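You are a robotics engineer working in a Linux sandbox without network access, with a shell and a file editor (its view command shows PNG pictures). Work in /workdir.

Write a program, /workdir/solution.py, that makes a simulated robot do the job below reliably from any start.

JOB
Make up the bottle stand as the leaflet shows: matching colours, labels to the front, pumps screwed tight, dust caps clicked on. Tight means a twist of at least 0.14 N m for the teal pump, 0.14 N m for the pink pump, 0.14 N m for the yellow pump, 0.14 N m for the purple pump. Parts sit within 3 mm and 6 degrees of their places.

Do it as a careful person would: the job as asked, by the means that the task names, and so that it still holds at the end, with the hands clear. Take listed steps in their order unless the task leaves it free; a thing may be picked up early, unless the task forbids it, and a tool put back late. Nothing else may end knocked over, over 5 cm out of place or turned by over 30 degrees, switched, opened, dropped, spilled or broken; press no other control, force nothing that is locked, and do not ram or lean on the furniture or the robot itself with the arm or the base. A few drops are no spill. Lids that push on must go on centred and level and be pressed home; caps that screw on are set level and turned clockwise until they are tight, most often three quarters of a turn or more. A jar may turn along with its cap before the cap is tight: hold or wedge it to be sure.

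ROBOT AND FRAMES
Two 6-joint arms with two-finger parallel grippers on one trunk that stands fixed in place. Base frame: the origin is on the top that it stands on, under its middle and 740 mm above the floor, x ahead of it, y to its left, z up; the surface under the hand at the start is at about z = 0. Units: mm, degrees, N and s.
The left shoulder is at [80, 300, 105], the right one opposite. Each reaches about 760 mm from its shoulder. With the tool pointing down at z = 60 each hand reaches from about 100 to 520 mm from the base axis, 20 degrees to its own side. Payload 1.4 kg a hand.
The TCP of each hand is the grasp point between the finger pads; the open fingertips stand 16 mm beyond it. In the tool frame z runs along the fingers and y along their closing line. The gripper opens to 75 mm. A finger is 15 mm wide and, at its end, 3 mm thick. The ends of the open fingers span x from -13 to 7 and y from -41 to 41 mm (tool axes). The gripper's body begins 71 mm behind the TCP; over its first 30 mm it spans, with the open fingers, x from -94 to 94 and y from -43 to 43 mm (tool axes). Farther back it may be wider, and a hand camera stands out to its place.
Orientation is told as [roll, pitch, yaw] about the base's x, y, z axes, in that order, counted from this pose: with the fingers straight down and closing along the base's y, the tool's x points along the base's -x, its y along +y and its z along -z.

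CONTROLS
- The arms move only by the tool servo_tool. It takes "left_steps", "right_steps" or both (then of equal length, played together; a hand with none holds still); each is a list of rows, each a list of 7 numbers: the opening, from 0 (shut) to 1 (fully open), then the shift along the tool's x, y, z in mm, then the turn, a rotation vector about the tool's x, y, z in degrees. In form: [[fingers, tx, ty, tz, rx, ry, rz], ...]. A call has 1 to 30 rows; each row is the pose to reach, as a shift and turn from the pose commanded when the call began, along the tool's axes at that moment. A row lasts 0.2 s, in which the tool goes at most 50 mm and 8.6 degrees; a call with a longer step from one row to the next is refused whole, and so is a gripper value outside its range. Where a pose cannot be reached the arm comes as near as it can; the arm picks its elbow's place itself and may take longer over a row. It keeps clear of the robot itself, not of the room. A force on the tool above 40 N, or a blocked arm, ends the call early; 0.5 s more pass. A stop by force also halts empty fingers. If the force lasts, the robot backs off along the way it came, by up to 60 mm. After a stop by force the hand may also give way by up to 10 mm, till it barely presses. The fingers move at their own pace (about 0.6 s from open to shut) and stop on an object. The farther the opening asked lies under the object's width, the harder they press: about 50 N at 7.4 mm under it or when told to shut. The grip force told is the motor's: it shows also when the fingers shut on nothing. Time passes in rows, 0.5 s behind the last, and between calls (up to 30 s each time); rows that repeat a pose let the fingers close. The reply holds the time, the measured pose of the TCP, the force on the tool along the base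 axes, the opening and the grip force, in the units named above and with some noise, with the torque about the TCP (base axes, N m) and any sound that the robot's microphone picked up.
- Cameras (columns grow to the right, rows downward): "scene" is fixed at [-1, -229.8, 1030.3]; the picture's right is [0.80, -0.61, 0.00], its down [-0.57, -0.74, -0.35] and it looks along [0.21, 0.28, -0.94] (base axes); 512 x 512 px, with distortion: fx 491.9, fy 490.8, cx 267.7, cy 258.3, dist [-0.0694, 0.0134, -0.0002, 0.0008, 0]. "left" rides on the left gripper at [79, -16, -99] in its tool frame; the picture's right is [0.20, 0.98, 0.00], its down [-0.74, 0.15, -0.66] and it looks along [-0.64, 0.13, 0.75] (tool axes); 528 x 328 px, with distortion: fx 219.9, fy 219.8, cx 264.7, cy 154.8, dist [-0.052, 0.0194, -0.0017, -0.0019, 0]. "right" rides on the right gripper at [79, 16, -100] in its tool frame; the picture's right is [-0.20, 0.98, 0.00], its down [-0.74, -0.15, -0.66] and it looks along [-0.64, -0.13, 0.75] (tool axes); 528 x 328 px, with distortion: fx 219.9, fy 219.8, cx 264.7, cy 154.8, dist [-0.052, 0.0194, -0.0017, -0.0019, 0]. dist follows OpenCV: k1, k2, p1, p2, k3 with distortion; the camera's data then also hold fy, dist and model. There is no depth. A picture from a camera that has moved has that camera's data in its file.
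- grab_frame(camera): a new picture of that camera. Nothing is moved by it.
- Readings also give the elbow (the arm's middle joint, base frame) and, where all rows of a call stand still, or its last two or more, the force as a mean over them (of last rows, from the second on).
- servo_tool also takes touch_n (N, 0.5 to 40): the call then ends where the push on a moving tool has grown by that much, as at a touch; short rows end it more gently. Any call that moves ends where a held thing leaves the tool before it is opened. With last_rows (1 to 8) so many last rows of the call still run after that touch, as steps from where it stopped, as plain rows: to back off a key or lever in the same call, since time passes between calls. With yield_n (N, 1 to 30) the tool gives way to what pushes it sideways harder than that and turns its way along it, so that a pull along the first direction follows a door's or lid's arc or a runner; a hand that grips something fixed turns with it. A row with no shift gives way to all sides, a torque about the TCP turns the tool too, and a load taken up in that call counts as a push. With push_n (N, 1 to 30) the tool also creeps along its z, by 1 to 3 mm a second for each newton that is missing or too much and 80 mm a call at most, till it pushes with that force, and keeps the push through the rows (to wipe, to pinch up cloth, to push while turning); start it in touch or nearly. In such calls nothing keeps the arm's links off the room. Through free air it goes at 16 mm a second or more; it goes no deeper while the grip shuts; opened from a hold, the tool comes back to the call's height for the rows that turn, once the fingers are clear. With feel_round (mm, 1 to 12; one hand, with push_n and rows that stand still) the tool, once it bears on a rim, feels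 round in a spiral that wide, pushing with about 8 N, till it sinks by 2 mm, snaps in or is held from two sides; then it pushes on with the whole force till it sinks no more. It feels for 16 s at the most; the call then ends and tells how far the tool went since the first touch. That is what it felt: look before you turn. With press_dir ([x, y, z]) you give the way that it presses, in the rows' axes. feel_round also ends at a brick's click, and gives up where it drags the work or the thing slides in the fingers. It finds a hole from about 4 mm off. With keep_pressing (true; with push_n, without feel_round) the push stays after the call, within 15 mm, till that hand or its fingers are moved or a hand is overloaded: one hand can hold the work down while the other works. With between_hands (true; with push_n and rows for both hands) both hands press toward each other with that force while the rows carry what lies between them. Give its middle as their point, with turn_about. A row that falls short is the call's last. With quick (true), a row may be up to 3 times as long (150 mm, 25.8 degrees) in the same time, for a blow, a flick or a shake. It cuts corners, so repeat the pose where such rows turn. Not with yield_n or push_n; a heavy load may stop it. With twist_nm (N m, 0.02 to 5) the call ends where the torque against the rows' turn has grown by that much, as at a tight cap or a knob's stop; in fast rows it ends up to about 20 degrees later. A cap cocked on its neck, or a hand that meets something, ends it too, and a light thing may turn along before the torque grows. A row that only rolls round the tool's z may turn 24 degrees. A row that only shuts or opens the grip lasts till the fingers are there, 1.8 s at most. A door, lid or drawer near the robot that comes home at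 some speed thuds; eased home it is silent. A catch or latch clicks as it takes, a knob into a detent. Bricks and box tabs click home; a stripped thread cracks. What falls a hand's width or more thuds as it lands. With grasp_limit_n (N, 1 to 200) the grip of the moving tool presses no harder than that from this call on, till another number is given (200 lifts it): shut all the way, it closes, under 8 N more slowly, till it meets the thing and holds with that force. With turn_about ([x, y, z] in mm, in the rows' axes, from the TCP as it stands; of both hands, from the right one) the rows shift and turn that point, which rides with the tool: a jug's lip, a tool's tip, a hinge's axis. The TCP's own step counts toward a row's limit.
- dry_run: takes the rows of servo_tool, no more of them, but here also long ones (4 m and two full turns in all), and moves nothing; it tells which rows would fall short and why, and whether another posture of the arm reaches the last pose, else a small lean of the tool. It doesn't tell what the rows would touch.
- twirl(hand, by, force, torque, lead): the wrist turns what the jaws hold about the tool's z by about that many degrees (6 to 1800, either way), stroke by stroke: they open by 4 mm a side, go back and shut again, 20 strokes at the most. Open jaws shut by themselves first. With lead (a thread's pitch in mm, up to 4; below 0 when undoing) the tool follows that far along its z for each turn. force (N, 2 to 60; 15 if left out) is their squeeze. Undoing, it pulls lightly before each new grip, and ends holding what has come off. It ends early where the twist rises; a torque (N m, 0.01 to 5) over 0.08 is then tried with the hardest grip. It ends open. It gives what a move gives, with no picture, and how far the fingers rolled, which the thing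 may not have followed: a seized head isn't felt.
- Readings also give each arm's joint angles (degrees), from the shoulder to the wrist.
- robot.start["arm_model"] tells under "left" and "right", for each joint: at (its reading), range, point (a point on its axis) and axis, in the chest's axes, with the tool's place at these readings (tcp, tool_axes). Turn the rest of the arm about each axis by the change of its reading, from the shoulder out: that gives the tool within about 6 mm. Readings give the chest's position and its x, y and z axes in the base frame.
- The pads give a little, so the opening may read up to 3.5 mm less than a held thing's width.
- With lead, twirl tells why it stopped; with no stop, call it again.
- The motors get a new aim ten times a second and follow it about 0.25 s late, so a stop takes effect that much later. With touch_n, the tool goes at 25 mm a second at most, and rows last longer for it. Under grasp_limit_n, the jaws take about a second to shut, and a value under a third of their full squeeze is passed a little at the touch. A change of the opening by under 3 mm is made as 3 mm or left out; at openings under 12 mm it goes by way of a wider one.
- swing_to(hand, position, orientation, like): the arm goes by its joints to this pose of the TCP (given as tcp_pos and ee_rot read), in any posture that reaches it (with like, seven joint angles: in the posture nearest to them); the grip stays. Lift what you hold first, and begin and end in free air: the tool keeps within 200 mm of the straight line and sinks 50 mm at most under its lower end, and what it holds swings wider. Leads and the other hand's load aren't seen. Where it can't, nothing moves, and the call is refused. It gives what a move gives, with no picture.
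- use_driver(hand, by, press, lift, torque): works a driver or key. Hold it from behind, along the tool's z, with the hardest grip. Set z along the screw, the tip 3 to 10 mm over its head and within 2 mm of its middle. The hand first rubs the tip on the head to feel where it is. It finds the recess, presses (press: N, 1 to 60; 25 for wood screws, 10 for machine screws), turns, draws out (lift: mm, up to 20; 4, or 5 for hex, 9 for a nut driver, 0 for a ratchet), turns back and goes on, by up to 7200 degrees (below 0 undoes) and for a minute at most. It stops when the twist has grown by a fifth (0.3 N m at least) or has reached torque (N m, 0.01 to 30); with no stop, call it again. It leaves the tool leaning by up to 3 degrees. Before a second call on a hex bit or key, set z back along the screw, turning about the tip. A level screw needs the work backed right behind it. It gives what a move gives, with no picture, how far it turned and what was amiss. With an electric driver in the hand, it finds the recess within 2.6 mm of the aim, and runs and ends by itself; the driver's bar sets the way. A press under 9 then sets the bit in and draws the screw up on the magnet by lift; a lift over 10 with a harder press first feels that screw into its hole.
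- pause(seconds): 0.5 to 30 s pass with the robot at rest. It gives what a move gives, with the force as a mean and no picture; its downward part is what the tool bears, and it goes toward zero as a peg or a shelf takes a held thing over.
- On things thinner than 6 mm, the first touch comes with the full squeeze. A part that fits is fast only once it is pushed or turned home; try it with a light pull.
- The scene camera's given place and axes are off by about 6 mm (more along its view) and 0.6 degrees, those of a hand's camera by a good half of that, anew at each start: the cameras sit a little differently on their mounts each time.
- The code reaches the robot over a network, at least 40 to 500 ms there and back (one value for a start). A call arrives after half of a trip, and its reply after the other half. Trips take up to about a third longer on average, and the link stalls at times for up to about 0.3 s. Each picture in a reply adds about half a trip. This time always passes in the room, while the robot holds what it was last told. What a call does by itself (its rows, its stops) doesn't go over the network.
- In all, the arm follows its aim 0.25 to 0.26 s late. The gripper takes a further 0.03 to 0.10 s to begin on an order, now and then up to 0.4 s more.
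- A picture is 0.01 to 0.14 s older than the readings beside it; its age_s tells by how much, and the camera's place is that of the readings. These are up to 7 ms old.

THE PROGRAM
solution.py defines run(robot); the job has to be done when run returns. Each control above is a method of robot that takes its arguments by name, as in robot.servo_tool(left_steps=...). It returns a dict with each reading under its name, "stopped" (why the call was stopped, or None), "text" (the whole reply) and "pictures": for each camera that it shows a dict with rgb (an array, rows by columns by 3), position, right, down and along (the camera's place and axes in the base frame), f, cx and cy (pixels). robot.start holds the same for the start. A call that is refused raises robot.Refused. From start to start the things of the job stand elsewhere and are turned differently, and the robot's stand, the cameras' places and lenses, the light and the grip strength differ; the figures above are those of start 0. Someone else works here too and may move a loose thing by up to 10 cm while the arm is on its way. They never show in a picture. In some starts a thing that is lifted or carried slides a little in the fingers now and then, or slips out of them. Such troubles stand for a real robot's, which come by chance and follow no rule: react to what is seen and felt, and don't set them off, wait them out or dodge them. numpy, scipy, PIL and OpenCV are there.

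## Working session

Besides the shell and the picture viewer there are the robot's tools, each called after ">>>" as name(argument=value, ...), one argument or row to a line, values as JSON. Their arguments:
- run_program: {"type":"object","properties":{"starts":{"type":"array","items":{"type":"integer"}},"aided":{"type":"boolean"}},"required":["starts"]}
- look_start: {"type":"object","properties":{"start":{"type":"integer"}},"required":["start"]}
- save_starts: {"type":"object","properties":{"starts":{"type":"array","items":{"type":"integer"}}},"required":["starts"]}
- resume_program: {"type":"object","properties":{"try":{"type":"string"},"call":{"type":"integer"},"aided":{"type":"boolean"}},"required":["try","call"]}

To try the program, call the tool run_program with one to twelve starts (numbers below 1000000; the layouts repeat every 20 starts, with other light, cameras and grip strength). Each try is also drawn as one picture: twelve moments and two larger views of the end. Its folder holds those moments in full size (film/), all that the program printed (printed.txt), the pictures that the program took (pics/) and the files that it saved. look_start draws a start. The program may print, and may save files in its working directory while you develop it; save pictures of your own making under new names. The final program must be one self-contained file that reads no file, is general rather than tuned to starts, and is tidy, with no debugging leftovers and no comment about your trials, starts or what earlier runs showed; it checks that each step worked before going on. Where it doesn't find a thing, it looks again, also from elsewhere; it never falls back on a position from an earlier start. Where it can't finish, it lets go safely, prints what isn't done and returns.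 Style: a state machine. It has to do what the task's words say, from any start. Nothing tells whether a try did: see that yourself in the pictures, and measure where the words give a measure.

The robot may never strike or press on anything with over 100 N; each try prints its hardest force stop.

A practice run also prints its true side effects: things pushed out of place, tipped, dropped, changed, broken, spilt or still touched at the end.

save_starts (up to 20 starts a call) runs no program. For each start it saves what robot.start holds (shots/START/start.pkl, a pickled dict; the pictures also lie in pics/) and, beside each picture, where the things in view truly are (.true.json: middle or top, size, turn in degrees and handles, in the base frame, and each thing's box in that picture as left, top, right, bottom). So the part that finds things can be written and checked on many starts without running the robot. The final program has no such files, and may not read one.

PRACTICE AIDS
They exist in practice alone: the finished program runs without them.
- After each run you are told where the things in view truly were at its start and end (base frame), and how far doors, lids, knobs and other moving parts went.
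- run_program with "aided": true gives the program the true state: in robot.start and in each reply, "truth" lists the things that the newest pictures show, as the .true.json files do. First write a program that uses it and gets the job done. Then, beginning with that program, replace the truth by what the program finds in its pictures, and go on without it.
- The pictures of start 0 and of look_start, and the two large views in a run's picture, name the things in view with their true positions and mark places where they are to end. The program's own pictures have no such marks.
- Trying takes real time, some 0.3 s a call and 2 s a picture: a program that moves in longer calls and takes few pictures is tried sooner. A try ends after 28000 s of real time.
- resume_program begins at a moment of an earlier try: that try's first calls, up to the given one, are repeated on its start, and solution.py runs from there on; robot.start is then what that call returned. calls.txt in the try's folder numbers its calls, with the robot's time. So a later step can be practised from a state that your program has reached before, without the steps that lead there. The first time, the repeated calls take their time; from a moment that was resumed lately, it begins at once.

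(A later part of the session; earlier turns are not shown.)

```bash
cd /workdir; cat src/50_arm.py src/55_clearance.py
```

```text
# ---------------------------------------------------------------------------
# One arm
# ---------------------------------------------------------------------------

FULL_OPENING = 75.0
ROWS_PER_CALL = 22          # keeps the turn of one call under half a revolution
JOINT_STIFFNESS = np.array([80.0, 80, 80, 10, 10, 10])      # N m per radian
MOST_TRIM = np.array([1.5, 2, 3, 2, 1.5, 1.5])              # degrees
WOBBLE = (0, 0.7, -0.6, 0.5, -0.42, 0.35, -0.3, 0.25, -0.2, 0.1, 0)       # degrees


def lookout(heading, roll=0.0, lean=18.0):
    """Joints that hold a hand high and near its arm's foot."""
    return arm_joints(tool_pose((190, 0, 178 + 1.2 * lean), 0, lean)) + [heading, 0, 0, 0, 0, roll]


class Setback(Exception):
    """A step did not work out."""


class Arm:
    """Keeps an arm's readings and its commanded joints, and turns joint paths into rows."""

    def __init__(self, robot, side):
        self.robot, self.side = robot, side
        foot = np.r_[robot.start["arm_model"][side]["point"][0][:2], 0]
        self.foot, self.home = shift(foot), lookout(30 * np.sign(foot[1]))
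        self.q, self.slack, self.grip = np.zeros(6), 0.0, FULL_OPENING
        self.sounds = ""
        self.take(robot.start)
        self.command, self.trim = self.q, np.zeros(6)
        self.load = self.hold = None        # the part in the fingers and its pose in the tool frame
        camera = View(robot.start["pictures"][side]).pose
        self.calibration = Calibration(foot, inverse(self.as_read(self.q)) @ camera)

    def take(self, reply):
        def read(name):
            return np.array(reply[f"{self.side}_{name}"], float)

        turned = Rotation.from_euler("xyz", read("ee_rot"), degrees=True).as_matrix()
        q = arm_joints(inverse(self.foot) @ pose(turned, read("tcp_pos")) @ DOWN)
        self.slack = float(np.clip(self.slack + (q[0] - self.q[0]) / 0.15, -1, 1))
        self.q, self.opening = q, float(read("opening"))
        self.force, self.torque = read("ft_force"), read("torque")
        self.sounds += str(reply.get("heard") or "")

    def as_read(self, q):
        return self.foot @ arm_frames(q)[-1]

    @property
    def tool(self):
        return self.calibration.tool(self.q, self.slack)

    @property
    def holding(self):
        """Whether the load is in the fingers, if only by a narrower part that it has slid to."""
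        return self.load is not None and 10 < self.opening < self.load.kind.width + 4.5

    def spans(self, kind):
        return abs(self.opening - kind.width) < 4.5

    def take_load(self, part, grasp):
        """Note how a part sits that was just gripped: the pads have centred and squared it."""
        pads = shift(PAD)
        miss = to_vector(inverse(self.tool @ pads) @ part.pose @ grasp @ pads) * [1, 0, 1, 0, 1, 0]
        self.load, self.hold = part, pads @ from_vector(miss) @ inverse(grasp @ pads)

    def lose_load(self):
        """Count the load as lost somewhere under the hand."""
        self.load.pose, self.load.lost = levelled(self.tool @ self.hold), True
        self.load = None

    def heard_click(self):
        return "snap" in self.sounds or "click" in self.sounds

    def rows(self, tools):
        steps = to_vector(inverse(self.as_read(self.command)) @ tools)
        return {f"{self.side}_steps": [[self.grip / FULL_OPENING, *step] for step in steps.tolist()]}

    def drive(self, waypoints, pace=1.0, **options):
        """Command the joints through the waypoints."""
        path = [self.command]
        for waypoint in np.clip(waypoints, JOINT_LOW, JOINT_HIGH):
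            poses = self.as_read(np.linspace(path[-1], waypoint, 11))
            strides = 10 * to_vector(inverse(poses[:-1]) @ poses[1:])
            count = max(norm(strides[:, :3]).max() / 42, norm(strides[:, 3:]).max() / 7.8) / pace
            path += list(np.linspace(path[-1], waypoint, int(count) + 2)[1:])
        for first in range(1, len(path), ROWS_PER_CALL):
            part = np.array(path[first:first + ROWS_PER_CALL])
            reply = self.robot.servo_tool(**self.rows(self.as_read(part)), **options)
            self.take(reply)
            self.command = part[-1]
            if reply["stopped"]:
                self.command, self.trim = self.q, np.zeros(6)
                raise Setback(f"the {self.side} arm was stopped ({reply['stopped']})")

    def strayed(self):
        """In free air: whether the robot has cut a command short; if so, go on from the readings."""
        miss = to_vector(inverse(self.as_read(self.command)) @ self.as_read(self.q))
        strayed = norm(miss[:3]) > 16 or norm(miss[3:]) > 4
        if strayed:
            trace("strayed", self.command - self.q, self.q)
            self.command, self.trim = self.q, np.zeros(6)
        return strayed

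    def allows(self, tool):
        """Whether the robot finds this pose clear of itself, with a little to spare."""
        inward = 4 * unit((self.foot - tool)[:3, 3] * [1, 1, 0])
        read = self.as_read(self.calibration.joints(shift(inward) @ tool))
        return "no clear posture" not in self.robot.dry_run(**self.rows(read[None]))["text"]

    def eased(self, tool, point=PAD):
        """The pose, leaned about a point of the tool no more than the wrist needs to get there."""
        pivot = standing(apply(tool, point), self.calibration.joints(tool)[0])
        tools = pivot @ turn(1, -np.arange(21)) @ inverse(pivot) @ tool
        return tools[np.minimum(joint_margin(self.calibration.joints(tools)), 1).argmax()]

    def follow(self, tools):
        """Command the tool through these poses."""
        self.drive(self.calibration.joints(tools) + self.trim)

    def slide(self, goal, step=8.0):
        """Move the tool along a straight line to a pose, by `step` mm a row."""
        start = self.calibration.tool(self.command - self.trim)
        way = to_vector(inverse(start) @ goal)
        shares = np.linspace(0, 1, int(max(norm(way[:3]), 3 * norm(way[3:])) / step) + 2)[1:]
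        self.follow(start @ from_vector(shares[:, None] * way))

    def wobble(self, goal):
        """Come to a pose in a fading wobble, which shakes the joints out of their friction."""
        centre = self.calibration.joints(goal) + self.trim
        self.drive([centre + size * np.array([1, 1, -1, 1, 1, 1]) for size in WOBBLE])

    def settle(self, goal, point=(0, 0, 0), tolerance=0.8, tries=5):
        """Bring a point of the tool to its place in a pose, trimming the command by what error is left."""
        for _ in range(tries):
            self.wobble(goal)
            self.trim = (self.trim + 0.6 * (self.calibration.joints(goal) - self.q)).clip(-MOST_TRIM, MOST_TRIM)
            error = norm((apply(self.tool, point) - apply(goal, point)) * [1, 1, 0.5])
            if error < tolerance:
                break
        return error

    def give(self, q, force, point):
        """The degrees by which the joints give when a point of the tool presses with this force."""
        points = apply(self.calibration.tool(q + np.vstack([0 * q, 0.01 * np.eye(6)])), point)
        return np.degrees((points[1:] - points[0]) @ force / np.radians(10) / JOINT_STIFFNESS)

    def set_grip(self, opening, **options):
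        self.grip = opening
        self.drive([self.command] * 4, **options)


# ---------------------------------------------------------------------------
# Clearance and paths
# ---------------------------------------------------------------------------

TRAVEL_CLEARANCE = 22.0


def hand_spheres(opening, mount):
    """Spheres (x, y, z, radius) in the tool frame that cover the fingers, the palm and the camera."""
    levels = [-section[0] for section in FINGER_SECTIONS]
    sizes = np.array([[*xs, *ys] for _, xs, ys in FINGER_SECTIONS])
    spheres = [(x, y, -85, 22) for x in (-74, -42, -10) for y in (-28, 0, 28)]
    spheres += [(-85, y, -60, 13) for y in (-33, -11, 11, 33)]
    for z in (14.3, 9, 3, -5, -14, -25, -38, -54):
        back, front, inner, outer = (np.interp(-z, levels, size) for size in sizes.T)
        radius = (outer - inner) / 2
        spheres += [(x, side * (opening / 2 + inner + radius), z, radius) for side in (1, -1)
                    for x in np.linspace(back + radius, front - radius, 3 if z > 0 else 4)]
    spheres += [(*apply(mount, (x, y, -11)), 18) for x in (-12, 12) for y in (-10, 10)]
    spheres += [(-44, 0, -130, 42), (15, 0, -125, 20), (50, 0, -125, 20)]
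    return np.array(spheres, float)


def load_spheres(thing):
    """Spheres in a part's own frame that cover it."""
    if thing.kind is BOTTLE:
        return np.array([(x, y, z, 6) for x in (-15, 0, 15) for y in (-15, 0, 15)
                         for z in (6, 25, 45, 65)] + [(0, 0, 78, 11)], float)
    if thing.kind is PUMP:
        return np.array([(0, 0, z, 2) for z in np.linspace(2 - TUBE_LENGTH, 0, 8)]
                        + [(0, 0, 13.7, 13.7), (0, 0, 38, 10)])
    return np.array([(0, 0, 13.7, 13.7), (0, 0, 20, 13.7)])


def placed(frame, spheres):
    centres = apply(frame, spheres[:, :3])
    return np.concatenate([centres, np.broadcast_to(spheres[:, 3:], centres.shape[:-1] + (1,))], -1)


def link_spheres(arm, q):
    """Spheres that cover the arm from the shoulder to the wrist."""
    shoulder, elbow, pitch, _, _ = arm_frames(q)
    links = [(shoulder, [(*UPPER_ARM * share, 50) for share in (0.45, 0.72, 1)]),
             (elbow, [(-60, 0, z, 42) for z in (60, 120, 180)]),
             (pitch, [(0, 0, 0, 50), (0, 0, -WRIST_LINK, 42), (55, 0, -WRIST_LINK, 42)])]
    return np.concatenate([placed(arm.foot @ frame, np.array(spheres, float))
                           for frame, spheres in links], -2)


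class Room:
    """What one arm, with a given opening and load, has to keep clear of."""

    MAST = [cylinder(DARK, 60, 0, 150, edged=False), box(DARK, (-40, 30), (-110, 110), (150, 900), edged=False)]
    FOOT = [cylinder(DARK, 34, 0, 70, edged=False), cylinder(DARK, 42, 70, 135, edged=False)]
    FOOT_ZONE = [cylinder(DARK, 55, 0, 135, edged=False), box(DARK, (-50, 50), (-115, 115), (0, 65), edged=False)]
    UPPER_ARM_ZONE = [cylinder(DARK, 36, 0, UPPER_ARM[2], edged=False)]

    def __init__(self, arm, other, bodies, opening, load=None, hold=None):
        self.arm = arm
        self.spheres = hand_spheres(opening, arm.calibration.mount)
        if load is not None:
            self.spheres = np.vstack([self.spheres, placed(hold, load_spheres(load))])
        self.bodies = [*bodies, Body(self.MAST, np.eye(4)), Body(self.FOOT_ZONE, other.foot)]
        self.other = np.vstack([link_spheres(other, other.home), placed(other.calibration.tool(other.home), np.array(
            [(-10, 0, -15, 55), (-44, 0, -85, 75), (70, 0, -110, 55)], float))])

    @staticmethod
    def gap(spheres, bodies):
        nearest = np.full(spheres.shape[:-2], 100.0)
        for body in bodies:
            local = apply(inverse(body.pose), spheres[..., :3])
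            for solid in body.solids:
                near = norm(local - solid.centre) < solid.radius + spheres[..., 3] + 30
                gaps = np.full(near.shape, 100.0)
                gaps[near] = solid.distance(local[near]) - spheres[near][:, 3]
                nearest = np.minimum(nearest, gaps.min(-1))
        return nearest

    def clearance(self, q):
        """The least gap to anything, for each row of joints."""
        hand = placed(self.arm.calibration.tool(q), self.spheres)
        whole = np.concatenate([hand, link_spheres(self.arm, q)], -2)
        to_other = norm(whole[..., None, :3] - self.other[:, :3]) - whole[..., 3:] - self.other[:, 3]
        return np.min([self.gap(whole, self.bodies), to_other.min((-1, -2)) - 15,
                       self.gap(hand, [Body(self.FOOT, self.arm.calibration.base)]),
                       (whole[..., 2] - whole[..., 3]).min(-1)], 0)

    def elbow_room(self, q):
        """The gap left before the robot would rather keep the hand off its own arm."""
        shoulder, *_, tool = arm_frames(q)
        zones = [Body(self.FOOT_ZONE, np.eye(4)), Body(self.UPPER_ARM_ZONE, shoulder)]
        unfolded = np.minimum(143, 193 - 0.8 * q[..., 3]) - q[..., 2]
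        return np.minimum(self.gap(placed(tool, self.spheres), zones), 4 * unfolded)

    def free(self, q):
        return (self.clearance(q) > TRAVEL_CLEARANCE) & (self.elbow_room(q) > 5)

    def length(self, a, b):
        return norm((a - b) * [5, 5, 5, 4, 3, 2])

    def passable(self, a, b):
        """Whether a straight joint move stays clear; it may leave and reach narrow places."""
        length = self.length(a, b)
        shares = np.linspace(0, 1, int(length / 14) + 2)

        def keeps(gaps, wanted):
            needed = np.minimum(gaps[0] + 0.08 * length * shares, gaps[-1] + 0.08 * length * (1 - shares))
            return (gaps >= np.minimum(needed, wanted) - 4).all()

        path = a + shares[:, None] * (b - a)
        return keeps(self.elbow_room(path), 4) and keeps(self.clearance(path), TRAVEL_CLEARANCE)

    def stopovers(self, q):
        """Clear poses above and behind the one given, the nearest first."""
        tool, foot = self.arm.calibration.tool(q), self.arm.foot[:3, 3]
        heading = turn(2, bearing(tool[:3, 3] - foot))
        poses = [shift(tool[:3, 3] + apply(heading, (-back, aside, up))) @ heading @ turn(1, -lean)
                 @ inverse(heading) @ pose(tool[:3, :3])
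                 for up in (0, 25, 55, 90, 130) for back in (-50, 0, 50, 110)
                 for aside in (-50, 0, 50) for lean in (0, 12, 25)]
        joints = self.arm.calibration.joints(np.array(poses))
        joints = joints[joint_margin(joints) > 0]
        joints = joints[self.free(joints)]
        order = np.argsort(self.length(joints, q))
        return [q, *joints[order[np.unique(np.linspace(0, len(order) - 1, min(len(order), 14)).astype(int))]]]

    def route(self, start, goal):
        """Waypoints of a clear way, or None."""
        if self.passable(start, goal):
            return [goal]
        outs = [q for q in self.stopovers(start) if self.passable(start, q)]
        ins = [q for q in self.stopovers(goal) if self.passable(q, goal)]
        ways = sorted(itertools.product(outs, ins), key=lambda way: self.length(
            np.array([start, *way]), np.array([*way, goal])).sum())
        way = next(([a, b] for a, b in ways if self.passable(a, b)), None) or self.detour(outs, ins)
        return way and [*way, goal]

    def detour(self, outs, ins):
        """A roundabout way, grown from both ends through postures that are drawn by lot."""
        drawn = np.random.default_rng(0).uniform([-80, -30, 30, -80, -70, -115], [80, 70, 140, 85, 70, 115], (1500, 6))
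        drawn = drawn[self.free(drawn) & (self.arm.calibration.tool(drawn)[:, 2, 3] < 330)]
        trees = [[[q] for q in ends] for ends in (outs, ins)]
        for q in drawn[np.argsort(self.length(drawn, outs[0]) + self.length(drawn, ins[0]))[:80]]:
            for tree in trees:
                nearest = sorted(tree, key=lambda path: self.length(path[-1], q))[:3]
                tree += itertools.islice(([*path, q] for path in nearest if self.passable(path[-1], q)), 1)
            if all(tree[-1][-1] is q for tree in trees):
                return trees[0][-1] + trees[1][-1][-2::-1]
        return None
```

```bash
cd /workdir; cat src/60_cell.py src/40_calibration.py
```

```text
# ---------------------------------------------------------------------------
# The work cell: both arms and what is known of the table
# ---------------------------------------------------------------------------

class HandView(View):
    """A hand camera's picture, with the readings at which it was taken."""

    def __init__(self, arm):
        super().__init__(arm.robot.grab_frame(camera=arm.side)["pictures"][arm.side])
        self.arm, self.q, self.slack = arm, arm.q, arm.slack
        self.given_mount = inverse(arm.as_read(arm.q)) @ self.pose
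        self.robot_parts = [Body(hand_solids(round(arm.opening)), arm.tool)]
        self.refresh()

    def refresh(self):
        """Place the camera by the arm's latest calibration."""
        self.tool = self.robot_parts[0].pose = self.arm.calibration.tool(self.q, self.slack)
        self.pose = self.tool @ self.arm.calibration.mount


class Cell:
    """Looks, travels and keeps track of where the things are."""

    UNSEEN = Body([box(DARK, (100, 900), (-900, 900), (0, 128), edged=False),
                   box(DARK, (480, 900), (-900, 900), (0, 280), edged=False)], np.eye(4))

    def __init__(self, robot):
        self.robot = robot
        self.arms = [Arm(robot, "left"), Arm(robot, "right")]
        self.stand = Thing(stand_solids(), None, STAND, WHITE)
        self.leaflet = Thing(leaflet_solids(), None, LEAFLET, WHITE)
        self.holder = Thing(holder_solids(), None, HOLDER, WOOD)
        self.bottles = [Thing(bottle_solids(colour), None, BOTTLE, colour) for colour in SET_COLOURS]
        self.pumps = [Thing(pump_solids(colour), None, PUMP, colour) for colour in SET_COLOURS]
        self.caps = [Thing(cap_solids(GREY), None, CAP, GREY) for _ in SET_COLOURS]
        self.things = [self.leaflet, *self.bottles, *self.pumps, self.holder, *self.caps]
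        self.surveyed = False

    def known(self, *without):
        """All things at rest whose place is known, but for those given."""
        without += tuple(arm.load for arm in self.arms)
        return [thing for thing in (self.stand, *self.things) if not thing.lost and thing not in without]

    def other(self, arm):
        return self.arms[arm is self.arms[0]]

    def room(self, arm, opening, without=(), load=None, hold=None):
        bodies = self.known(*without) if self.surveyed else [self.UNSEEN]
        return Room(arm, self.other(arm), bodies, opening, load, hold)

    # Moving about

    def move(self, arm, goal):
        arm.strayed()
        room = self.room(arm, max(arm.opening, arm.grip), load=arm.load, hold=arm.hold)
        waypoints = room.route(arm.q, goal)
        if waypoints is None:
            raise Setback(f"no clear way for the {arm.side} arm")
        arm.drive([q + arm.trim for q in (*waypoints, goal, goal)], 0.7 if arm.load else 1.0)
        if arm.strayed():
            arm.drive([goal] * 3)

    def park(self, arm):
        if abs(arm.q - arm.home).max() > 4:
            self.move(arm, arm.home)

    def travel(self, arm, goal):
        """Take one arm to these joint angles by a clear way, with the other one parked."""
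        self.park(self.other(arm))
        self.move(arm, goal)

    # Looking

    def look(self, arm):
        """Take a picture, and note by it how the load sits and where the hand is."""
        view = HandView(arm)
        if arm.load:
            self.sight_load(view)
        self.sight_stand(view)
        return view

    def sight_load(self, view):
        """Find how the part sits in the fingers. It may have sunk; a turn needs strong evidence."""
        arm = view.arm
        pads = standing(apply(view.tool, PAD), bearing(view.tool[:3, 1]) - 90)
        solids = arm.load.solids + [tube_solid()] * (arm.load.kind is PUMP)

        def fitted(sunk, turned, spread):
            guess = raised(pads, -sunk) @ turn(1, turned) @ inverse(pads) @ view.tool @ arm.hold
            return fit_body(Body(solids, guess), [view], self.known(), spread, (4, 2, 2), pads)

        def better(fit, rivals, margin):
            rival = max(rivals, key=lambda other: other.support)
            return rival if rival.support > fit.support + margin else fit

        sinking, slipping = (0, 0.5, 1, 0, 0, 0), (1, 0.5, 2, 0, 3, 0)
        best = fitted(0, 0, sinking)
        if arm.load.kind is BOTTLE:
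            sag = sag_of(arm.load.at(view.tool @ arm.hold), view, self.known())
            best = better(best, [fitted(sag, 0, sinking)], 0.0)
        if best.support < 0.75:
            best = better(best, [fitted(sunk, 0, sinking) for sunk in (-4, 4, 8, 13, 18, 24)], 0.13)
        if best.support < 0.4:
            best = better(best, [fitted(sunk, turned, slipping) for sunk in (0, 5, 10)
                                 for turned in (0, 10, -10, 22, -22)], 0.3)
        trace("load", to_vector(inverse(pads) @ best.pose @ inverse(view.tool @ arm.hold) @ pads), best.matched, best.expected, arm.opening, tilt_of(best.pose))
        if best.support > 0.3:
            arm.hold = inverse(view.tool) @ best.pose
        view.robot_parts.append(Body(solids, view.tool @ arm.hold))

    def sight_stand(self, view):
        """Correct the arm's calibration by the stand, where the view shows it."""
        calibration, others, fit = view.arm.calibration, self.known(self.stand), None
        view.refresh()
        doubt = calibration.doubt(view.q)
        if doubt[3:].max() < 1:
            fit = fit_body(self.stand, [view], others, 5 * doubt, (6, 4, 2, 2), view.pose)
        if self.surveyed and fit: trace("stand", to_vector(inverse(self.stand.pose) @ fit.pose), fit.matched, fit.expected)
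        if fit is None or fit.support < 0.65:
            missing = not self.surveyed or fit is not None and fit.expected > 150 and fit.support < 0.45
            fit = spot_stand(view, self.stand, self.in_stand()) if missing else None
        if fit is not None and fit.matched > 50:
            camera = self.stand.pose @ inverse(fit.pose) @ view.pose
            if (abs(to_vector(inverse(view.pose) @ camera)) < 6 * doubt + [8, 8, 8, 2, 2, 2]).all():
                calibration.learn(view.q, view.slack, camera, fit.information)
                view.refresh()
            elif self.surveyed and fit.matched > 150 and norm(view.eye - self.stand.middle) < 400:
                self.follow_stand(levelled(fit.pose))

    def in_stand(self):
        return [thing for thing in self.known(self.stand) if self.stand.underlies(thing.middle)]

    def follow_stand(self, where):
        change = where @ inverse(self.stand.pose)
        for thing in (*self.in_stand(), self.stand):
            thing.pose = change @ thing.pose
        raise Setback("the stand has been moved")

    def viewpoint(self, arm, thing, side):
        """The cost and the joints of a near, free sight of a thing from the bearing `side`."""
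        sights = unit(np.array([(0, -0.35, 1), (0, 0, 1), (0.55, -0.35, 1), (-0.55, -0.35, 1)]))
        targets = apply(arm.calibration.mount, np.vstack([way * sights for way in (170, 215, 270, 340, 420)]))
        turns = tool_pose((0, 0, 0), *np.mgrid[0:360:20, -12:25:12].reshape(2, -1))
        tools = (shift(thing.middle) @ turns[:, None] @ shift(-targets)).reshape(-1, 4, 4)
        joints = arm.calibration.joints(tools)
        ways = apply(tools, arm.calibration.mount[:3, 3]) - thing.middle
        cost = (norm(ways) / 70 + angle_between(ways, apply(turn(2, side), (1, 0, 1.2))) / 12
                + abs(joints - arm.q).max(1) / 200)
        cost[(joint_margin(joints) < 2) | (tools[:, 2, 3] < 125)] = np.inf
        for other in self.known(thing):
            origin, rays = apply(inverse(other.pose), thing.middle), unit(ways) @ other.pose[:3, :3]
            cost += 3 * np.any([solid.depth(origin, rays) < norm(ways) for solid in other.solids], 0)
        best = np.argsort(cost)[:120]
        cost = np.where(self.room(arm, FULL_OPENING).free(joints[best]), cost[best], np.inf)
        return cost.min(), joints[best[cost.argmin()]]

    def look_from(self, thing, *sides):
        """A close look at a thing from one of these bearings, by whichever arm suits."""
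        options = [(*self.viewpoint(arm, thing, side), arm) for arm in self.arms for side in sides]
        cost, joints, arm = min(options, key=lambda option: option[0])
        if not np.isfinite(cost):
            raise Setback(f"no hand can get a look at the {thing.name}")
        arm.grip = FULL_OPENING
        self.travel(arm, joints)
        return self.look(arm)

    def note_changes(self, view):
        """Count as lost the things that the view no longer has in their places."""
        gone = [thing for thing in self.known(self.stand, self.leaflet, *self.in_stand())
                if shown_gone(thing, view, self.known(thing))]
        for thing in gone:
            thing.lost = True
        return gone

    def examine(self, thing, *hunches):
        """Look closely at where a thing is believed to be, from several sides, and place it anew.
        If it turns up some way off, look at it there once more."""
        for _ in range(2):
            thing.lost, others, spot = True, self.known(thing), thing.middle
            views = [self.look_from(thing, side) for side in (115, 180, 245)]
            found = search(thing, Votes(views, spot[:2], (180, 180)), others, [thing.pose, *hunches])
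            if found is None:
                return
            thing.take_place_of(found)
            if thing.kind is CAP and thing.pose[2, 3] < BOTTLE_HEIGHT:
                read_mouth(thing, views, others)
            for other in self.known(thing, self.stand, self.leaflet, self.holder, *self.in_stand()):
                other.lost = thing.cuts_into(other)
            trace("examine", thing.name, thing.middle, tilt_of(thing.pose), bearing(thing.pose[:3, 2]), thing.clues)
            if norm(thing.middle - spot) < 30:
                return

    def find_again(self, thing, *hunches):
        """Look for a lost thing where it was, and then all over the table."""
        if thing.pose is not None:
            self.examine(thing, *hunches)
        views = []
        for arm in self.arms[::1 if thing.kind is BOTTLE else -1]:
            if thing.lost:
                views += self.sweep(arm)
                self.find_things(views, [thing])
                if not thing.lost and thing.kind.fallen:
                    self.examine(thing)

    def sweep(self, arm):
        """Pictures of the table all round one arm."""
        poses = np.array([lookout(18 * step, 0, 2 if step % 2 else 18) for step in range(4, -5, -1)]
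                         + [lookout(heading, 105, 5) for heading in (-60, -15, 30)]
                         + [lookout(heading, -105, 5) for heading in (-30, 15, 60)])
        arm.grip = FULL_OPENING
        views = []
        for q in poses[self.room(arm, FULL_OPENING).free(poses)]:
            self.travel(arm, q)
            views.append(HandView(arm))
        return views

    @staticmethod
    def find_mount(arm, views):
        """Find where the camera truly sits on the hand, from the outline of the fingers."""
        given = views[0].given_mount
        for view in views:
            view.pose, view.robot_parts[0].pose = given, shift(-1000 * Z)
        fingers = Body(hand_solids(round(arm.opening)), np.eye(4))
        fit = fit_body(fingers, views, [], (3.5, 3.5, 3.5, 0.35, 0.35, 0.35), (20, 12, 6, 3, 2), given)
        arm.calibration.mount = inverse(fit.pose) @ given
        for view in views:
            view.refresh()

    def find_stand(self, views):
        """Place the stand by the picture that shows it best; all else is then measured from it."""
        fits = [spot_stand(view, self.stand, []) for view in views]
        fits = [(fit.matched * (1 if isinstance(view, HandView) else 10), fit.pose)
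                for view, fit in zip(views, fits) if fit is not None and abs(fit.pose[2, 3]) < 70]
        if not fits:
            raise Setback("the stand is not to be seen")
        self.stand.pose, self.stand.lost = levelled(max(fits, key=lambda entry: entry[0])[1]), False

    def calibrate(self, arm, count=11):
        """Look at the stand from postures that differ as much as can be."""
        poses = np.random.default_rng(0).uniform([-85, -45, 45, -20, -28, -110],
                                                 [85, 55, 150, 85, 28, 110], (40000, 6))
        tools = arm.calibration.tool(poses)
        poses = poses[(abs(tools[:, 2, 3] - 200) < 35) & (tools[:, 2, 2] < -0.8)]
        room = self.room(arm, FULL_OPENING)
        poses = poses[(room.clearance(poses) > TRAVEL_CLEARANCE + 8) & (room.elbow_room(poses) > 5)]
        top = apply(self.stand.pose, np.mgrid[-50:40:3j, -135:135:8j, 34:35].reshape(3, -1).T)
        local = apply(inverse(arm.calibration.tool(poses) @ arm.calibration.mount), top)
        across, down = (local[..., axis] / np.maximum(local[..., 2], 1) for axis in (0, 1))
        shown = ((abs(across) < 1.1) & (down > -0.68) & (down < np.where(abs(across) < 0.2, 0.35, -0.15)))
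        poses = poses[shown.mean(1) >= 0.75 * shown.mean(1).max()]
        chosen, views = [arm.q], []
        for _ in range(count):
            gaps = norm((poses[:, None] - np.array(chosen)) * [1, 1, 1, 1, 1.5, 0.7])
            chosen.append(poses[gaps.min(1).argmax()])
        for q in sorted(chosen[1:], key=lambda q: q[5]):
            self.travel(arm, q)
            views.append(self.look(arm))
        return views

    def find_things(self, views, things):
        for view in views:
            view.refresh()
        votes = Votes(views)
        for thing in things:
            found = search(thing, votes, self.known(thing))
            if found is not None:
                thing.take_place_of(found)

    def survey(self):
        """Calibrate both arms on the stand and find all things."""
        for arm in self.arms:
            arm.slide(shift(45 * Z) @ arm.tool @ turn(1, -10), 20)
        views = []
        for arm in self.arms:
            seen = self.sweep(arm)
            self.find_mount(arm, seen)
            views += seen
        self.find_stand([View(self.robot.grab_frame(camera="scene")["pictures"]["scene"]), *views])
        for view in nearest_views(self.stand.middle, views, len(views)):
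            self.sight_stand(view)
        for arm in reversed(self.arms):
            views += self.calibrate(arm)
        self.find_things(views, self.things)
        self.surveyed = True


# ---------------------------------------------------------------------------
# Calibration: from what the motors read to where the hand truly is
# ---------------------------------------------------------------------------

class Calibration:
    """Joint zeros, sag, base play, foot pose and hand pose, fitted to sightings of the stand."""

    USUAL = np.r_[0, 0.3, -1.2, 0, 0, 0, 0, 0.03, 0.22, 0.25, 1.3, 0, -0.13, np.zeros(6),
                  0.7, 0.1, -0.6, 0, 0, 0]
    SPREAD = np.r_[1.5, 2, 4, 4, 3, 4, 0.01, 0.05, 0.15, 0.2, 0.4, 0.01, 0.04,
                   25, 25, 6, 0.5, 0.5, 2, 0.5, 0.5, 0.5, 0.3, 0.3, 0.3]
    SCATTER = np.r_[0.35, 0.35, 0.35, 0.07, 0.07, 0.07]

    def __init__(self, foot, mount):
        self.foot, self.mount = shift(foot), mount
        self.values = self.USUAL.copy()
        self.covariance = np.diag(self.SPREAD ** 2)
        self.sightings = []

    @property
    def base(self):
        return self.foot @ from_vector(self.values[13:19])

    def joint_errors(self, q, slack, values):
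        errors = values[..., :6] + values[..., 6:12] * gravity_torque(q)
        errors[..., 0] += values[..., 12] * slack
        return errors

    def tool(self, q, slack=0.0, values=None):
        """The true tool pose; `slack` (-1 to 1) tells which way the base joint last ran."""
        values = self.values if values is None else values
        hand = arm_frames(q + self.joint_errors(q, slack, values))[-1]
        foot, tip = (from_vector(part.reshape(-1, 6)).reshape(values.shape[:-1] + (4, 4))
                     for part in (values[..., 13:19], values[..., 19:25]))
        return self.foot @ foot @ hand @ tip

    def joints(self, tool, slack=0.0):
        """The readings at which the tool truly has this pose."""
        foot, tip = from_vector(self.values[13:25].reshape(2, 6))
        q = true = arm_joints(inverse(self.foot @ foot) @ tool @ inverse(tip))
        for _ in range(3):
            q = true - self.joint_errors(q, slack, self.values)
        return q

    def doubt(self, q):
        """How far the camera's pose may be off at these readings, along and about its axes."""
        samples = self.values + np.linalg.cholesky(self.covariance).T
        moved = inverse(self.tool(q) @ self.mount) @ self.tool(q, 0.0, samples) @ self.mount
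        return np.hypot(norm(to_vector(moved).T), 2 * self.SCATTER)

    def learn(self, q, slack, camera, information):
        """Take in a measured camera pose."""
        scatter = np.linalg.inv(information / 2 + 1e-4 * np.eye(6)) + np.diag(self.SCATTER ** 2)
        self.sightings.append((q, slack, inverse(camera), np.linalg.inv(np.linalg.cholesky(scatter))))
        q, slack, seen, whiten = (np.array(column) for column in zip(*self.sightings))
        nudges = np.vstack([0 * self.values, 1e-2 * np.eye(len(self.values))])[:, None]
        prior = np.diag(self.SPREAD ** -2.0)
        for tolerance in (1e4, 200, 20, 20):
            cameras = self.tool(q, slack, self.values + nudges) @ self.mount
            errors = to_vector((seen @ cameras).reshape(-1, 4, 4)).reshape(len(nudges), -1, 6, 1)
            errors = (whiten @ errors)[..., 0]
            errors = errors / np.sqrt(1 + dot(errors[0], errors[0]) / tolerance)[:, None]
            errors = errors.reshape(len(nudges), -1)
            slopes = (errors[1:] - errors[0]) / 1e-2
            self.covariance = np.linalg.inv(slopes @ slopes.T + prior)
            self.values = self.values - self.covariance @ (
                slopes @ errors[0] + prior @ (self.values - self.USUAL))
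```

```bash
cd /workdir; cat dev/lg.py dev/tl.py dev/pre.py dev/pic.py dev/rp.py; ls runs | tail -5
```

```text
# lg.py RUN from to side: readings
from lib import *
start,log=pickle.load(open(f'/workdir/runs/{sys.argv[1]}/log.pkl','rb')); s=sys.argv[4]
for i,(n,k,r) in enumerate(log,1):
    if int(sys.argv[2])<=i<=int(sys.argv[3]) and n=='servo_tool' and s+'_steps' in k:
        f=lambda x:' '.join('%.0f'%v for v in np.ravel(r[s+'_'+x]))
        print(i,len(k[s+'_steps']),'p',f('tcp_pos'),'r',f('ee_rot'),'F',f('ft_force'),'o',f('opening'),'q',f('joint angles'),r['stopped'] or '')
import pickle,sys,glob
# tl.py run from to words...: true states in the log
start,log=pickle.load(open(glob.glob(f'/workdir/runs/{sys.argv[1]}/log.pkl')[0],'rb')); last=None
for i,(n,k,r) in enumerate(log,1):
    if int(sys.argv[2])<=i<=int(sys.argv[3]) and n=='grab_frame':
        s=[(t['name'].split()[-1],*t['centre'],t['yaw'],t['tilt']) for t in r.get('truth',[]) if all(w in t['name'] for w in sys.argv[4:])]
        if s!=last: print(i,k['camera'][0],str(s).replace('.0','').replace("'",'').replace(',',''))
        last=s
import pickle, time, traceback, os
np.set_printoptions(precision=2,suppress=True,linewidth=200)
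TRACE=[]; REC=[None]
def trace(*a):
    TRACE.append('%d '%len(REC[0].log)+' '.join('%.2f'%x if isinstance(x,float) else ' '.join(str(x).split()) for x in a))
_print=print
SAID=[]
def print(*a):
    trace('##',*a); SAID.append(1)
    if len(SAID)<5 or 'made up' in a[0] or 'Error' in a[0]: _print(len(REC[0].log),a[0][-700:] if 'Error' in a[0] else a[0][:130])
class Recorder:
    def __init__(s,robot): s.r=robot; s.start=robot.start; s.Refused=robot.Refused; s.log=[]; REC[0]=s
    def __getattr__(s,n):
        def f(**k):
            r=getattr(s.r,n)(**k); s.log.append((n,k,r))
            odd=[l for l in r['text'].split('\n') if n=='servo_tool' and not l.startswith(('left','right','chest','time','stops so'))]
            if odd: trace('!!',odd)
            return r
        return f
    def save(s): pickle.dump((s.start,s.log),open('log.pkl','wb')); open('trace.txt','w').write('\n'.join(TRACE)+'\n')
def main(robot): Job(robot).run()
def run(robot):
    rec=Recorder(robot)
    try: main(rec)
    except Exception: print(traceback.format_exc()[-700:])
    rec.save()
# pic.py RUN n...: pictures by file number
import sys,glob,cv2,numpy as np
d=glob.glob(f'/workdir/runs/{sys.argv[1]}')[0]; rows=[cv2.imread(glob.glob(f'{d}/pics/{int(n):03d}_*.png')[0])[::-1,::-1] for n in sys.argv[2:]]
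while len(rows)%3: rows.append(0*rows[0])
cv2.imwrite('/workdir/tmp/a.png',np.vstack([np.hstack(rows[i:i+3]) for i in range(0,len(rows),3)]))
# replay a run with the program that made it; hook(job,state,n) is called before each state
import sys,glob,pickle,re
sys.path.insert(0,'/workdir/dev')
from mock import Replay,show,mont,classimg,np,cv2
def replay(d,until,patch=None):
    src=open(glob.glob(f'/workdir/runs/{d}/solution.py')[0]).read(); src=src[:src.index('import pickle, time')] if 'import pickle, time' in src else src
    import types; M=types.ModuleType('sol'); sys.modules['sol']=M; M.trace=lambda *a:None; M.print=lambda *a:None
    exec(patch(src) if patch else src,M.__dict__); r=Replay(d); r.log=r.log[:until]; j=M.Job(r); shots={}
    look=M.Cell.look
    def spy(c,arm,*a,**k):
        v=look(c,arm,*a,**k); shots[r.i]=(v,[t.at(t.pose.copy()) for t in c.known()]); return v
    M.Cell.look=spy
    try: j.run()
    except EOFError as e: print(e)
    return M,j,shots
def draw(shot,s=2,box_=None,snap=2):
    v,things=shot; parts=v.robot_parts; v.robot_parts=parts[:1]; im=show(v,things+parts[1:],s=s,box_=box_,flip=True,snap=snap); v.robot_parts=parts; return im
028_start105
028_start107
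029_start103
030_start106
030_start108
```

```bash
cd /workdir; awk '$1>=760' runs/030_start106/trace.txt | grep -v ' stand ' | cut -c1-170 | head -80; python dev/lg.py 030_start106 805 870 right; python dev/tl.py 030_start106 700 900 holder
```

```text
763 catch 5 -2.10 -1.40 0.00 -2.76 0.27 5.45 [-1. 0.2 4.4]
764 wobbled 5.39 [-1.3 -1.4 3. ]
766 load [ 0. 0.2 0.45 0. -0. -0. ] 26 46 26.40 0.26
766 aim [0. 0. 0. 0. 0. 0.] 0 0
772 catch 5 2.10 1.40 0.00 -0.69 1.24 5.86 [ 0.3 -0.2 4.9]
773 wobbled 5.87 [-0.2 1.7 5. ]
775 load [ 0. -0.09 1.15 0. 0. -0. ] 25 46 26.40 0.91
775 aim [0. 0. 0. 0. 0. 0.] 0 0
781 catch 5 2.10 -1.40 0.00 0.09 -0.03 6.85 [0.1 0. 4.5]
782 wobbled 6.56 [-1. -1.9 3.2]
784 load [ 0. -0.05 0.29 0. -0. -0. ] 23 46 26.40 0.43
784 aim [0. 0. 0. 0. 0. 0.] 0 0
789 catch 5 -4.20 0.02 0.00 -4.89 0.84 7.21 [-0.8 0.4 4.4]
790 wobbled 6.95 [-2.9 -1.4 2.6]
792 load [ 0. 0.2 0.18 -0. 0. -0. ] 22 46 26.40 0.74
792 aim [0. 0. 0. 0. 0. 0.] 0 0
797 catch 5 4.20 -0.01 0.00 2.39 0.42 7.84 [ 0.4 -0.8 4.6]
798 wobbled 6.97 [-0.6 -0.9 2.6]
800 load [-0. -0.68 -0.11 0. -0. 0. ] 27 47 26.40 0.86
800 aim [0. 0. 0. 0. 0. 0.] 0 0
806 catch 5 -5.60 0.02 0.00 -7.96 0.15 7.82 [-0.3 1.9 5.1]
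807 wobbled 7.93 [-1.1 0. 5.1]
809 load [-0. -1.71 0.58 0. -0. 0. ] 31 46 26.40 1.68
809 aim [0. 0. 0. 0. 0. 0.] 0 0
815 catch 5 5.60 0.00 0.00 1.81 -0.76 7.48 [0.5 0.8 5.9]
816 wobbled 7.48 [0.9 0.6 3.5]
817 ## lower: the dust cap catches on the yellow pump
820 load [ 0. 1.49 4.43 -0. 0. -0. ] 33 50 26.40 0.31
820 carry inf inf
823 !! ['heard: pop']
824 load [-0. -0.97 -0.36 0. -0. 0. ] 20 50 26.40 2.36
827 ## lower: the dust cap does not go all the way down
830 load [ 0. -0.13 -4.01 0. -0. -0. ] 21 50 26.40 13.57
830 carry 1.48 1.48
831 !! ['stopped in row 6 (right hand): the force on the tool passed its limit at 47 N (the readings are from after the stop); the commanded pose is now the measured one'
831 ## carry: the right arm was stopped (stopped in row 6 (right hand): the force on the tool passed its limit at 47 N (the readings are from after the stop); the command
834 load [ 0. -0.12 -23.66 -0. -0. -0. ] 29 63 26.80 20.93
834 carry 0.54 0.53
835 strayed [ 0.09 1.22 1.75 -4.25 -0.69 0.01] [-47.27 -1.25 127.67 78.52 6.73 -18.29]
837 load [-0.21 0.23 -1.27 -0. -7.73 -0. ] 38 63 26.80 6.10
839 ## lower: the dust cap does not go all the way down
842 load [-0. 0.36 -1.2 0. 0. -0. ] 32 63 26.80 13.82
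842 carry 0.97 0.97
842 strayed [-0.28 -1.13 -2.96 6.35 1.2 0.15] [-48.73 -11.85 128.55 81. 8.6 -14.94]
843 strayed [-0.08 1.75 -0.5 -7.42 -1.29 -0.61] [-48.48 5.73 126.29 85.6 8.6 -15.53]
845 load [ 0.52 -0.63 0.79 -0. -11.96 0. ] 35 58 26.40 5.35
847 ## lower: the dust cap does not go all the way down
850 load [-0. -0.29 -0.18 -0. 0. 0. ] 28 58 26.40 21.31
850 carry 2.07 1.97
850 strayed [-0.46 -0.04 -1.73 7.64 0.71 0.88] [-49.48 -1.06 123.47 79.57 8.89 -13.37]
851 strayed [ 0.08 1.5 1.02 -7.14 -0.3 -0.13] [-49.67 17.43 120.31 90.45 9.32 -13.34]
853 load [ 0. -0.11 0.15 -0. 0. 0. ] 36 58 26.40 5.44
856 ## lower: the dust cap does not go all the way down
859 strayed [ -0.52 0.29 -0.45 -11.27 -3.62 0.77] [-54.76 13.61 123.39 88.37 10.52 -8.78]
860 !! ['stopped in row 4 (right hand): the arm was blocked (hand on something outside); the commanded pose is now the measured one']
860 ## let_go: the right arm was stopped (stopped in row 4 (right hand): the arm was blocked (hand on something outside); the commanded pose is now the measured one)
863 strayed [ 0.93 2.08 0.86 -12. 2.77 -0.52] [-47.96 0.52 128.49 82.04 10.66 -13.95]
864 !! ['stopped in row 4 (right hand): the force on the tool passed its limit at 42 N (the readings are from after the stop); the commanded pose is now the measured one'
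864 ## let_go: the right arm was stopped (stopped in row 4 (right hand): the force on the tool passed its limit at 42 N (the readings are from after the stop); the comman
868 strayed [ 0.04 2.98 -4.59 6.37 -0.28 0.07] [-49.46 -34.06 125.44 80.45 12.41 -13. ]
872 seat yellow pump 0.00 [ 0.03 -0.03 5.06 0. 0. 0. ] [0. 0. 0. 0.]
874 seat yellow pump 0.00 [ 0.01 0.02 0.44 -0. 0. -0. ] [0. 0. 0. 0.]
876 seat yellow pump 0.00 [ 0.04 -0.08 -0.81 0.02 0.01 -0. ] [0. 0. 0. 0.]
876 ## review: the yellow pump does not sit as it should
920 examine yellow pump [ 156.04 -398.64 89.18] 0.00 0.00 [0. 0. 0. 0.]
926 mouth 1 246.60 0.84 0.75 0.10
926 mouth 1 253.96 0.81 0.81 0.07
926 mouth 1 264.40 0.78 0.66 0.41
926 examine dust cap [ 144.45 -358.82 16.35] 180.00 -7.19 [2.99 0. 0. 0. ]
930 plan yellow pump right 15.00 1.68 0
932 confirm yellow pump 0.62 [-0.17 -0.06 -0.3 -0. 0. -1.08] [0. 0. 0. 0.]
937 load [ 0. -0.05 0.82 0. 0. 0. ] 64 126 25.60 0.51
937 carry 0.61 0.59
940 load [-0. 0.04 0.12 0. 0. -0. ] 41 98 25.60 0.55
940 aim [ 0.12 0.07 0.02 -0. 0. -0.04] 12 121
942 load [-0. -0.1 -0.01 0. 0. -0. ] 37 98 25.60 0.44
942 aim [-0.02 0.55 0.03 -0. -0. 0.07] 18 123
948 catch 70 0.00 0.00 0.00 -0.82 0.63 58.99 [1.8 1.2 0.3]
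952 load [-0. -0.17 0.16 0. 0. 0. ] 36 60 25.60 0.18
952 aim [-0.43 -0.29 -0.14 0. -0. -0.1 ] 31 113
805 11 p 330 -43 130 r 0 22 162 F 0 0 0 o 26 q 59 13 0 96 66 112 -103 
806 5 p 332 -44 130 r -1 24 162 F -0 2 5 o 26 q 60 12 0 98 65 113 -103 
807 11 p 332 -44 130 r -1 24 162 F -1 0 5 o 26 q 60 12 0 98 64 114 -103 
808 4 p 333 -45 138 r -0 24 161 F -2 -2 -1 o 26 q 60 12 0 96 66 114 -103 
810 11 p 324 -42 135 r -1 25 161 F 1 0 0 o 26 q 61 12 0 97 66 114 -101 
811 11 p 323 -42 133 r -0 24 161 F 1 -2 -2 o 26 q 61 12 0 97 66 114 -101 
812 11 p 321 -42 132 r -0 23 161 F 0 1 -1 o 26 q 61 12 0 97 66 113 -101 
813 11 p 319 -42 132 r -0 23 162 F 1 -0 0 o 26 q 61 12 0 96 67 112 -101 
814 11 p 319 -41 131 r -0 23 162 F 0 -0 -1 o 26 q 61 12 0 97 67 112 -101 
815 5 p 322 -42 129 r -1 24 161 F 0 1 6 o 26 q 61 12 0 98 65 113 -101 
816 11 p 322 -43 129 r -1 24 161 F 1 1 4 o 26 q 61 11 0 98 65 114 -101 
817 4 p 320 -42 136 r -1 23 161 F 0 -1 -2 o 26 q 61 12 0 97 67 113 -101 
818 4 p 320 -42 136 r -1 23 161 F 0 -2 -1 o 26 q 61 12 0 97 67 113 -101 
819 5 p 317 -43 164 r -0 22 162 F 2 3 1 o 26 q 61 11 0 90 74 112 -101 
821 22 p 306 -277 170 r -7 -1 49 F -1 1 0 o 26 q 14 -2 0 96 81 95 -35 
822 22 p 221 -360 138 r 6 5 -65 F 1 0 1 o 26 q -35 -14 0 115 80 82 30 
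823 7 p 161 -361 43 r -0 23 -66 F 3 1 10 o 26 q -47 -0 0 133 69 83 18 
825 2 p 161 -361 42 r -0 23 -66 F 0 2 15 o 26 q -47 -0 0 133 69 83 18 
826 4 p 158 -357 35 r -1 24 -66 F 0 -1 23 o 26 q -47 2 0 134 68 83 18 
827 11 p 158 -356 35 r -1 25 -67 F 1 -1 21 o 26 q -47 2 0 134 68 83 18 
828 4 p 158 -356 35 r -1 25 -67 F 1 -1 21 o 26 q -47 2 0 134 68 83 18 
829 16 p 163 -357 132 r 5 12 -65 F -0 -0 -1 o 26 q -47 -17 0 121 86 82 18 
831 6 p 158 -349 88 r 0 25 -67 F -1 -0 3 o 27 q -47 -5 0 127 81 81 18 stopped in row 6 (right hand): the force on the tool passed its limit at 47 N (the readings are from after the stop); the commanded pose is now the measured one
832 4 p 158 -350 87 r 0 25 -67 F -0 -0 4 o 27 q -47 -5 0 127 81 82 18 
833 8 p 159 -354 138 r 8 5 -65 F 2 -1 1 o 27 q -48 -25 0 122 85 81 17 
835 6 p 158 -358 74 r -2 26 -68 F 0 -0 15 o 27 q -47 -1 0 128 78 83 18 
836 3 p 158 -358 73 r -2 26 -68 F -0 -2 26 o 27 q -47 -1 0 128 78 83 18 
838 6 p 152 -348 86 r -4 38 -69 F 1 2 24 o 27 q -48 7 0 125 86 81 16 
839 11 p 149 -342 88 r -4 41 -69 F 1 -1 22 o 27 q -48 8 0 126 87 81 16 
840 4 p 149 -342 88 r -5 41 -69 F 1 -1 22 o 27 q -48 8 0 126 87 81 16 
841 9 p 152 -351 94 r 4 19 -64 F -0 0 -3 o 27 q -49 -12 0 129 81 81 15 
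843 5 p 147 -344 87 r -4 38 -68 F -0 1 10 o 27 q -48 6 0 126 86 81 16 
844 3 p 150 -348 84 r -4 39 -69 F -0 1 14 o 26 q -48 8 0 125 85 82 16 
846 9 p 159 -360 88 r -7 48 -70 F -2 2 9 o 26 q -49 18 0 119 90 81 14 
847 11 p 159 -360 88 r -6 48 -70 F -1 1 10 o 26 q -50 19 0 119 90 81 14 
848 4 p 159 -360 88 r -6 48 -70 F -2 2 10 o 26 q -50 19 0 119 90 81 14 
849 6 p 169 -372 85 r 3 23 -64 F -0 -0 1 o 26 q -49 -1 0 124 80 81 13 
851 6 p 155 -355 90 r -6 49 -70 F 1 -0 9 o 26 q -50 18 0 120 90 81 13 
852 3 p 155 -356 88 r -6 49 -70 F 1 -3 20 o 26 q -50 18 0 120 90 81 13 
854 3 p 154 -356 89 r -6 49 -70 F 2 -2 11 o 26 q -50 18 0 120 90 81 13 
855 4 p 155 -356 89 r -6 50 -70 F 3 -4 22 o 26 q -50 19 0 120 90 81 13 
856 11 p 155 -355 89 r -7 51 -71 F 2 -4 19 o 26 q -50 19 0 120 91 81 13 
857 4 p 155 -355 89 r -7 51 -71 F 2 -4 20 o 26 q -50 19 0 120 91 81 13 
858 6 p 151 -350 87 r 1 34 -65 F 1 1 5 o 26 q -50 3 0 126 84 80 13 
859 5 p 145 -356 88 r 2 46 -67 F 2 2 20 o 26 q -55 14 0 123 88 80 9 
860 4 p 143 -349 102 r 2 50 -68 F 1 0 0 o 26 q -55 14 0 123 92 78 8 stopped in row 4 (right hand): the arm was blocked (hand on something outside); the commanded pose is now the measured one
861 4 p 145 -355 92 r 2 48 -67 F -0 1 5 o 26 q -55 14 0 123 90 79 8 
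862 7 p 145 -362 97 r 8 25 -62 F -0 -1 0 o 26 q -56 -6 0 126 83 80 6 
863 5 p 152 -341 82 r 2 33 -64 F -3 -2 23 o 26 q -48 1 0 128 82 79 14 
864 4 p 143 -332 95 r -1 38 -66 F -2 3 2 o 26 q -48 1 0 128 87 80 15 stopped in row 4 (right hand): the force on the tool passed its limit at 42 N (the readings are from after the stop); the commanded pose is now the measured one
865 4 p 151 -340 84 r 0 34 -66 F -0 0 1 o 26 q -48 2 0 128 83 80 15 
866 9 p 158 -347 107 r 9 12 -62 F -1 1 -1 o 26 q -49 -20 0 128 81 79 14 
867 4 p 159 -347 107 r 9 12 -62 F -0 -1 0 o 75 q -49 -20 0 128 81 79 14 
868 7 p 166 -354 140 r 14 -5 -62 F 1 -0 -1 o 75 q -50 -34 0 126 80 78 13 
869 7 p 223 -393 200 r 1 -18 -30 F -1 0 -0 o 75 q -30 -22 0 104 80 89 0 
705 r [(holder 331 -236 38 14 0)]
824 r [(holder 345 -321 56 16 101)]
```

```bash
cd /workdir; grep -n "heard\|##" runs/030_start106/trace.txt | cut -c1-140 | head -40; python dev/tl.py 030_start106 690 930 yellow | head -30
```

```text
8:127 ## carry: INJECTED
11:130 ## carry: INJECTED
14:133 ## carry: INJECTED
17:136 ## carry: INJECTED
20:139 ## carry: INJECTED
23:142 ## carry: INJECTED
26:145 ## carry: INJECTED
29:148 ## carry: INJECTED
32:151 ## carry: INJECTED
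171:374 ## lower: the dust cap catches on the yellow pump
257:493 ## lower: the dust cap catches on the yellow pump
359:672 ## lower: the dust cap catches on the yellow pump
373:693 !! ['heard: snap']
446:817 ## lower: the dust cap catches on the yellow pump
450:823 !! ['heard: pop']
453:827 ## lower: the dust cap does not go all the way down
458:831 ## carry: the right arm was stopped (stopped in row 6 (right hand): the force on the tool passed its limit at 47 N (the readings are
465:839 ## lower: the dust cap does not go all the way down
473:847 ## lower: the dust cap does not go all the way down
481:856 ## lower: the dust cap does not go all the way down
484:860 ## let_go: the right arm was stopped (stopped in row 4 (right hand): the arm was blocked (hand on something outside); the commanded 
487:864 ## let_go: the right arm was stopped (stopped in row 4 (right hand): the force on the tool passed its limit at 42 N (the readings ar
495:876 ## review: the yellow pump does not sit as it should
598:1084 ## lower: the yellow pump catches on the yellow bottle
705:1283 ## lower: the yellow pump catches on the yellow bottle
791:1435 ## lower: the yellow pump catches on the yellow bottle
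892:1616 ## lower: the yellow pump catches on the yellow bottle
978:1761 ## lower: the yellow pump catches on the yellow bottle
1092:1963 ## screw: the right arm was stopped (stopped in row 9 (right hand): the held thing left the tool; the commanded pose is now the me
1105:1987 ## Not done: pink bottle on the stand (INJECTED).
1106:1987 ## Not done: dust cap on the yellow pump (the right arm was stopped (stopped in row 4 (right hand): the force on the tool passed i
696 r [(bottle 320 -34 55 -90 0) (pump 320 -34 82 -82 0)]
705 r [(bottle 320 -34 55 -90 0) (pump 320 -34 82 -83 0)]
714 r [(bottle 319 -34 62 -90 1) (pump 318 -34 89 -83 1)]
723 r [(bottle 321 -34 62 -90 0) (pump 321 -34 89 -82 0)]
732 r [(bottle 319 -33 62 -90 2) (pump 318 -33 89 -83 2)]
741 r [(bottle 320 -34 61 -90 0) (pump 320 -34 88 -83 0)]
750 r [(bottle 320 -33 61 -90 0) (pump 320 -33 88 -83 0)]
757 r [(bottle 320 -34 62 -90 1) (pump 320 -34 89 -83 1)]
766 r [(bottle 320 -33 61 -90 1) (pump 321 -33 88 -83 1)]
775 r [(bottle 319 -33 60 -90 0) (pump 319 -33 88 -83 0)]
784 r [(bottle 319 -33 59 -90 1) (pump 319 -33 86 -83 1)]
792 r [(bottle 321 -33 60 -90 2) (pump 322 -33 87 -83 2)]
800 r [(bottle 318 -33 60 -90 2) (pump 317 -33 88 -84 2)]
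809 r [(bottle 322 -34 63 -90 3) (pump 324 -34 90 -83 3)]
820 r [(bottle 314 -33 90 -90 2) (pump 313 -33 117 -84 2)]
824 r [(bottle 191 -427 24 28 85) (pump 178 -403 26 30 85)]
830 r [(bottle 165 -376 45 30 8) (pump 167 -379 72 53 8)]
834 r [(bottle 181 -409 43 27 0) (pump 181 -409 70 48 0)]
837 r [(bottle 176 -403 47 29 24) (pump 171 -393 72 48 24)]
842 r [(bottle 162 -384 50 33 2) (pump 162 -383 77 54 2)]
845 r [(bottle 161 -380 46 36 10) (pump 159 -376 73 57 10)]
850 r [(bottle 180 -405 43 36 0) (pump 180 -405 70 57 0)]
853 r [(bottle 160 -380 43 36 0) (pump 160 -380 70 57 0)]
872 l [(bottle 170 -385 43 41 0) (pump 170 -385 70 61 0)]
```

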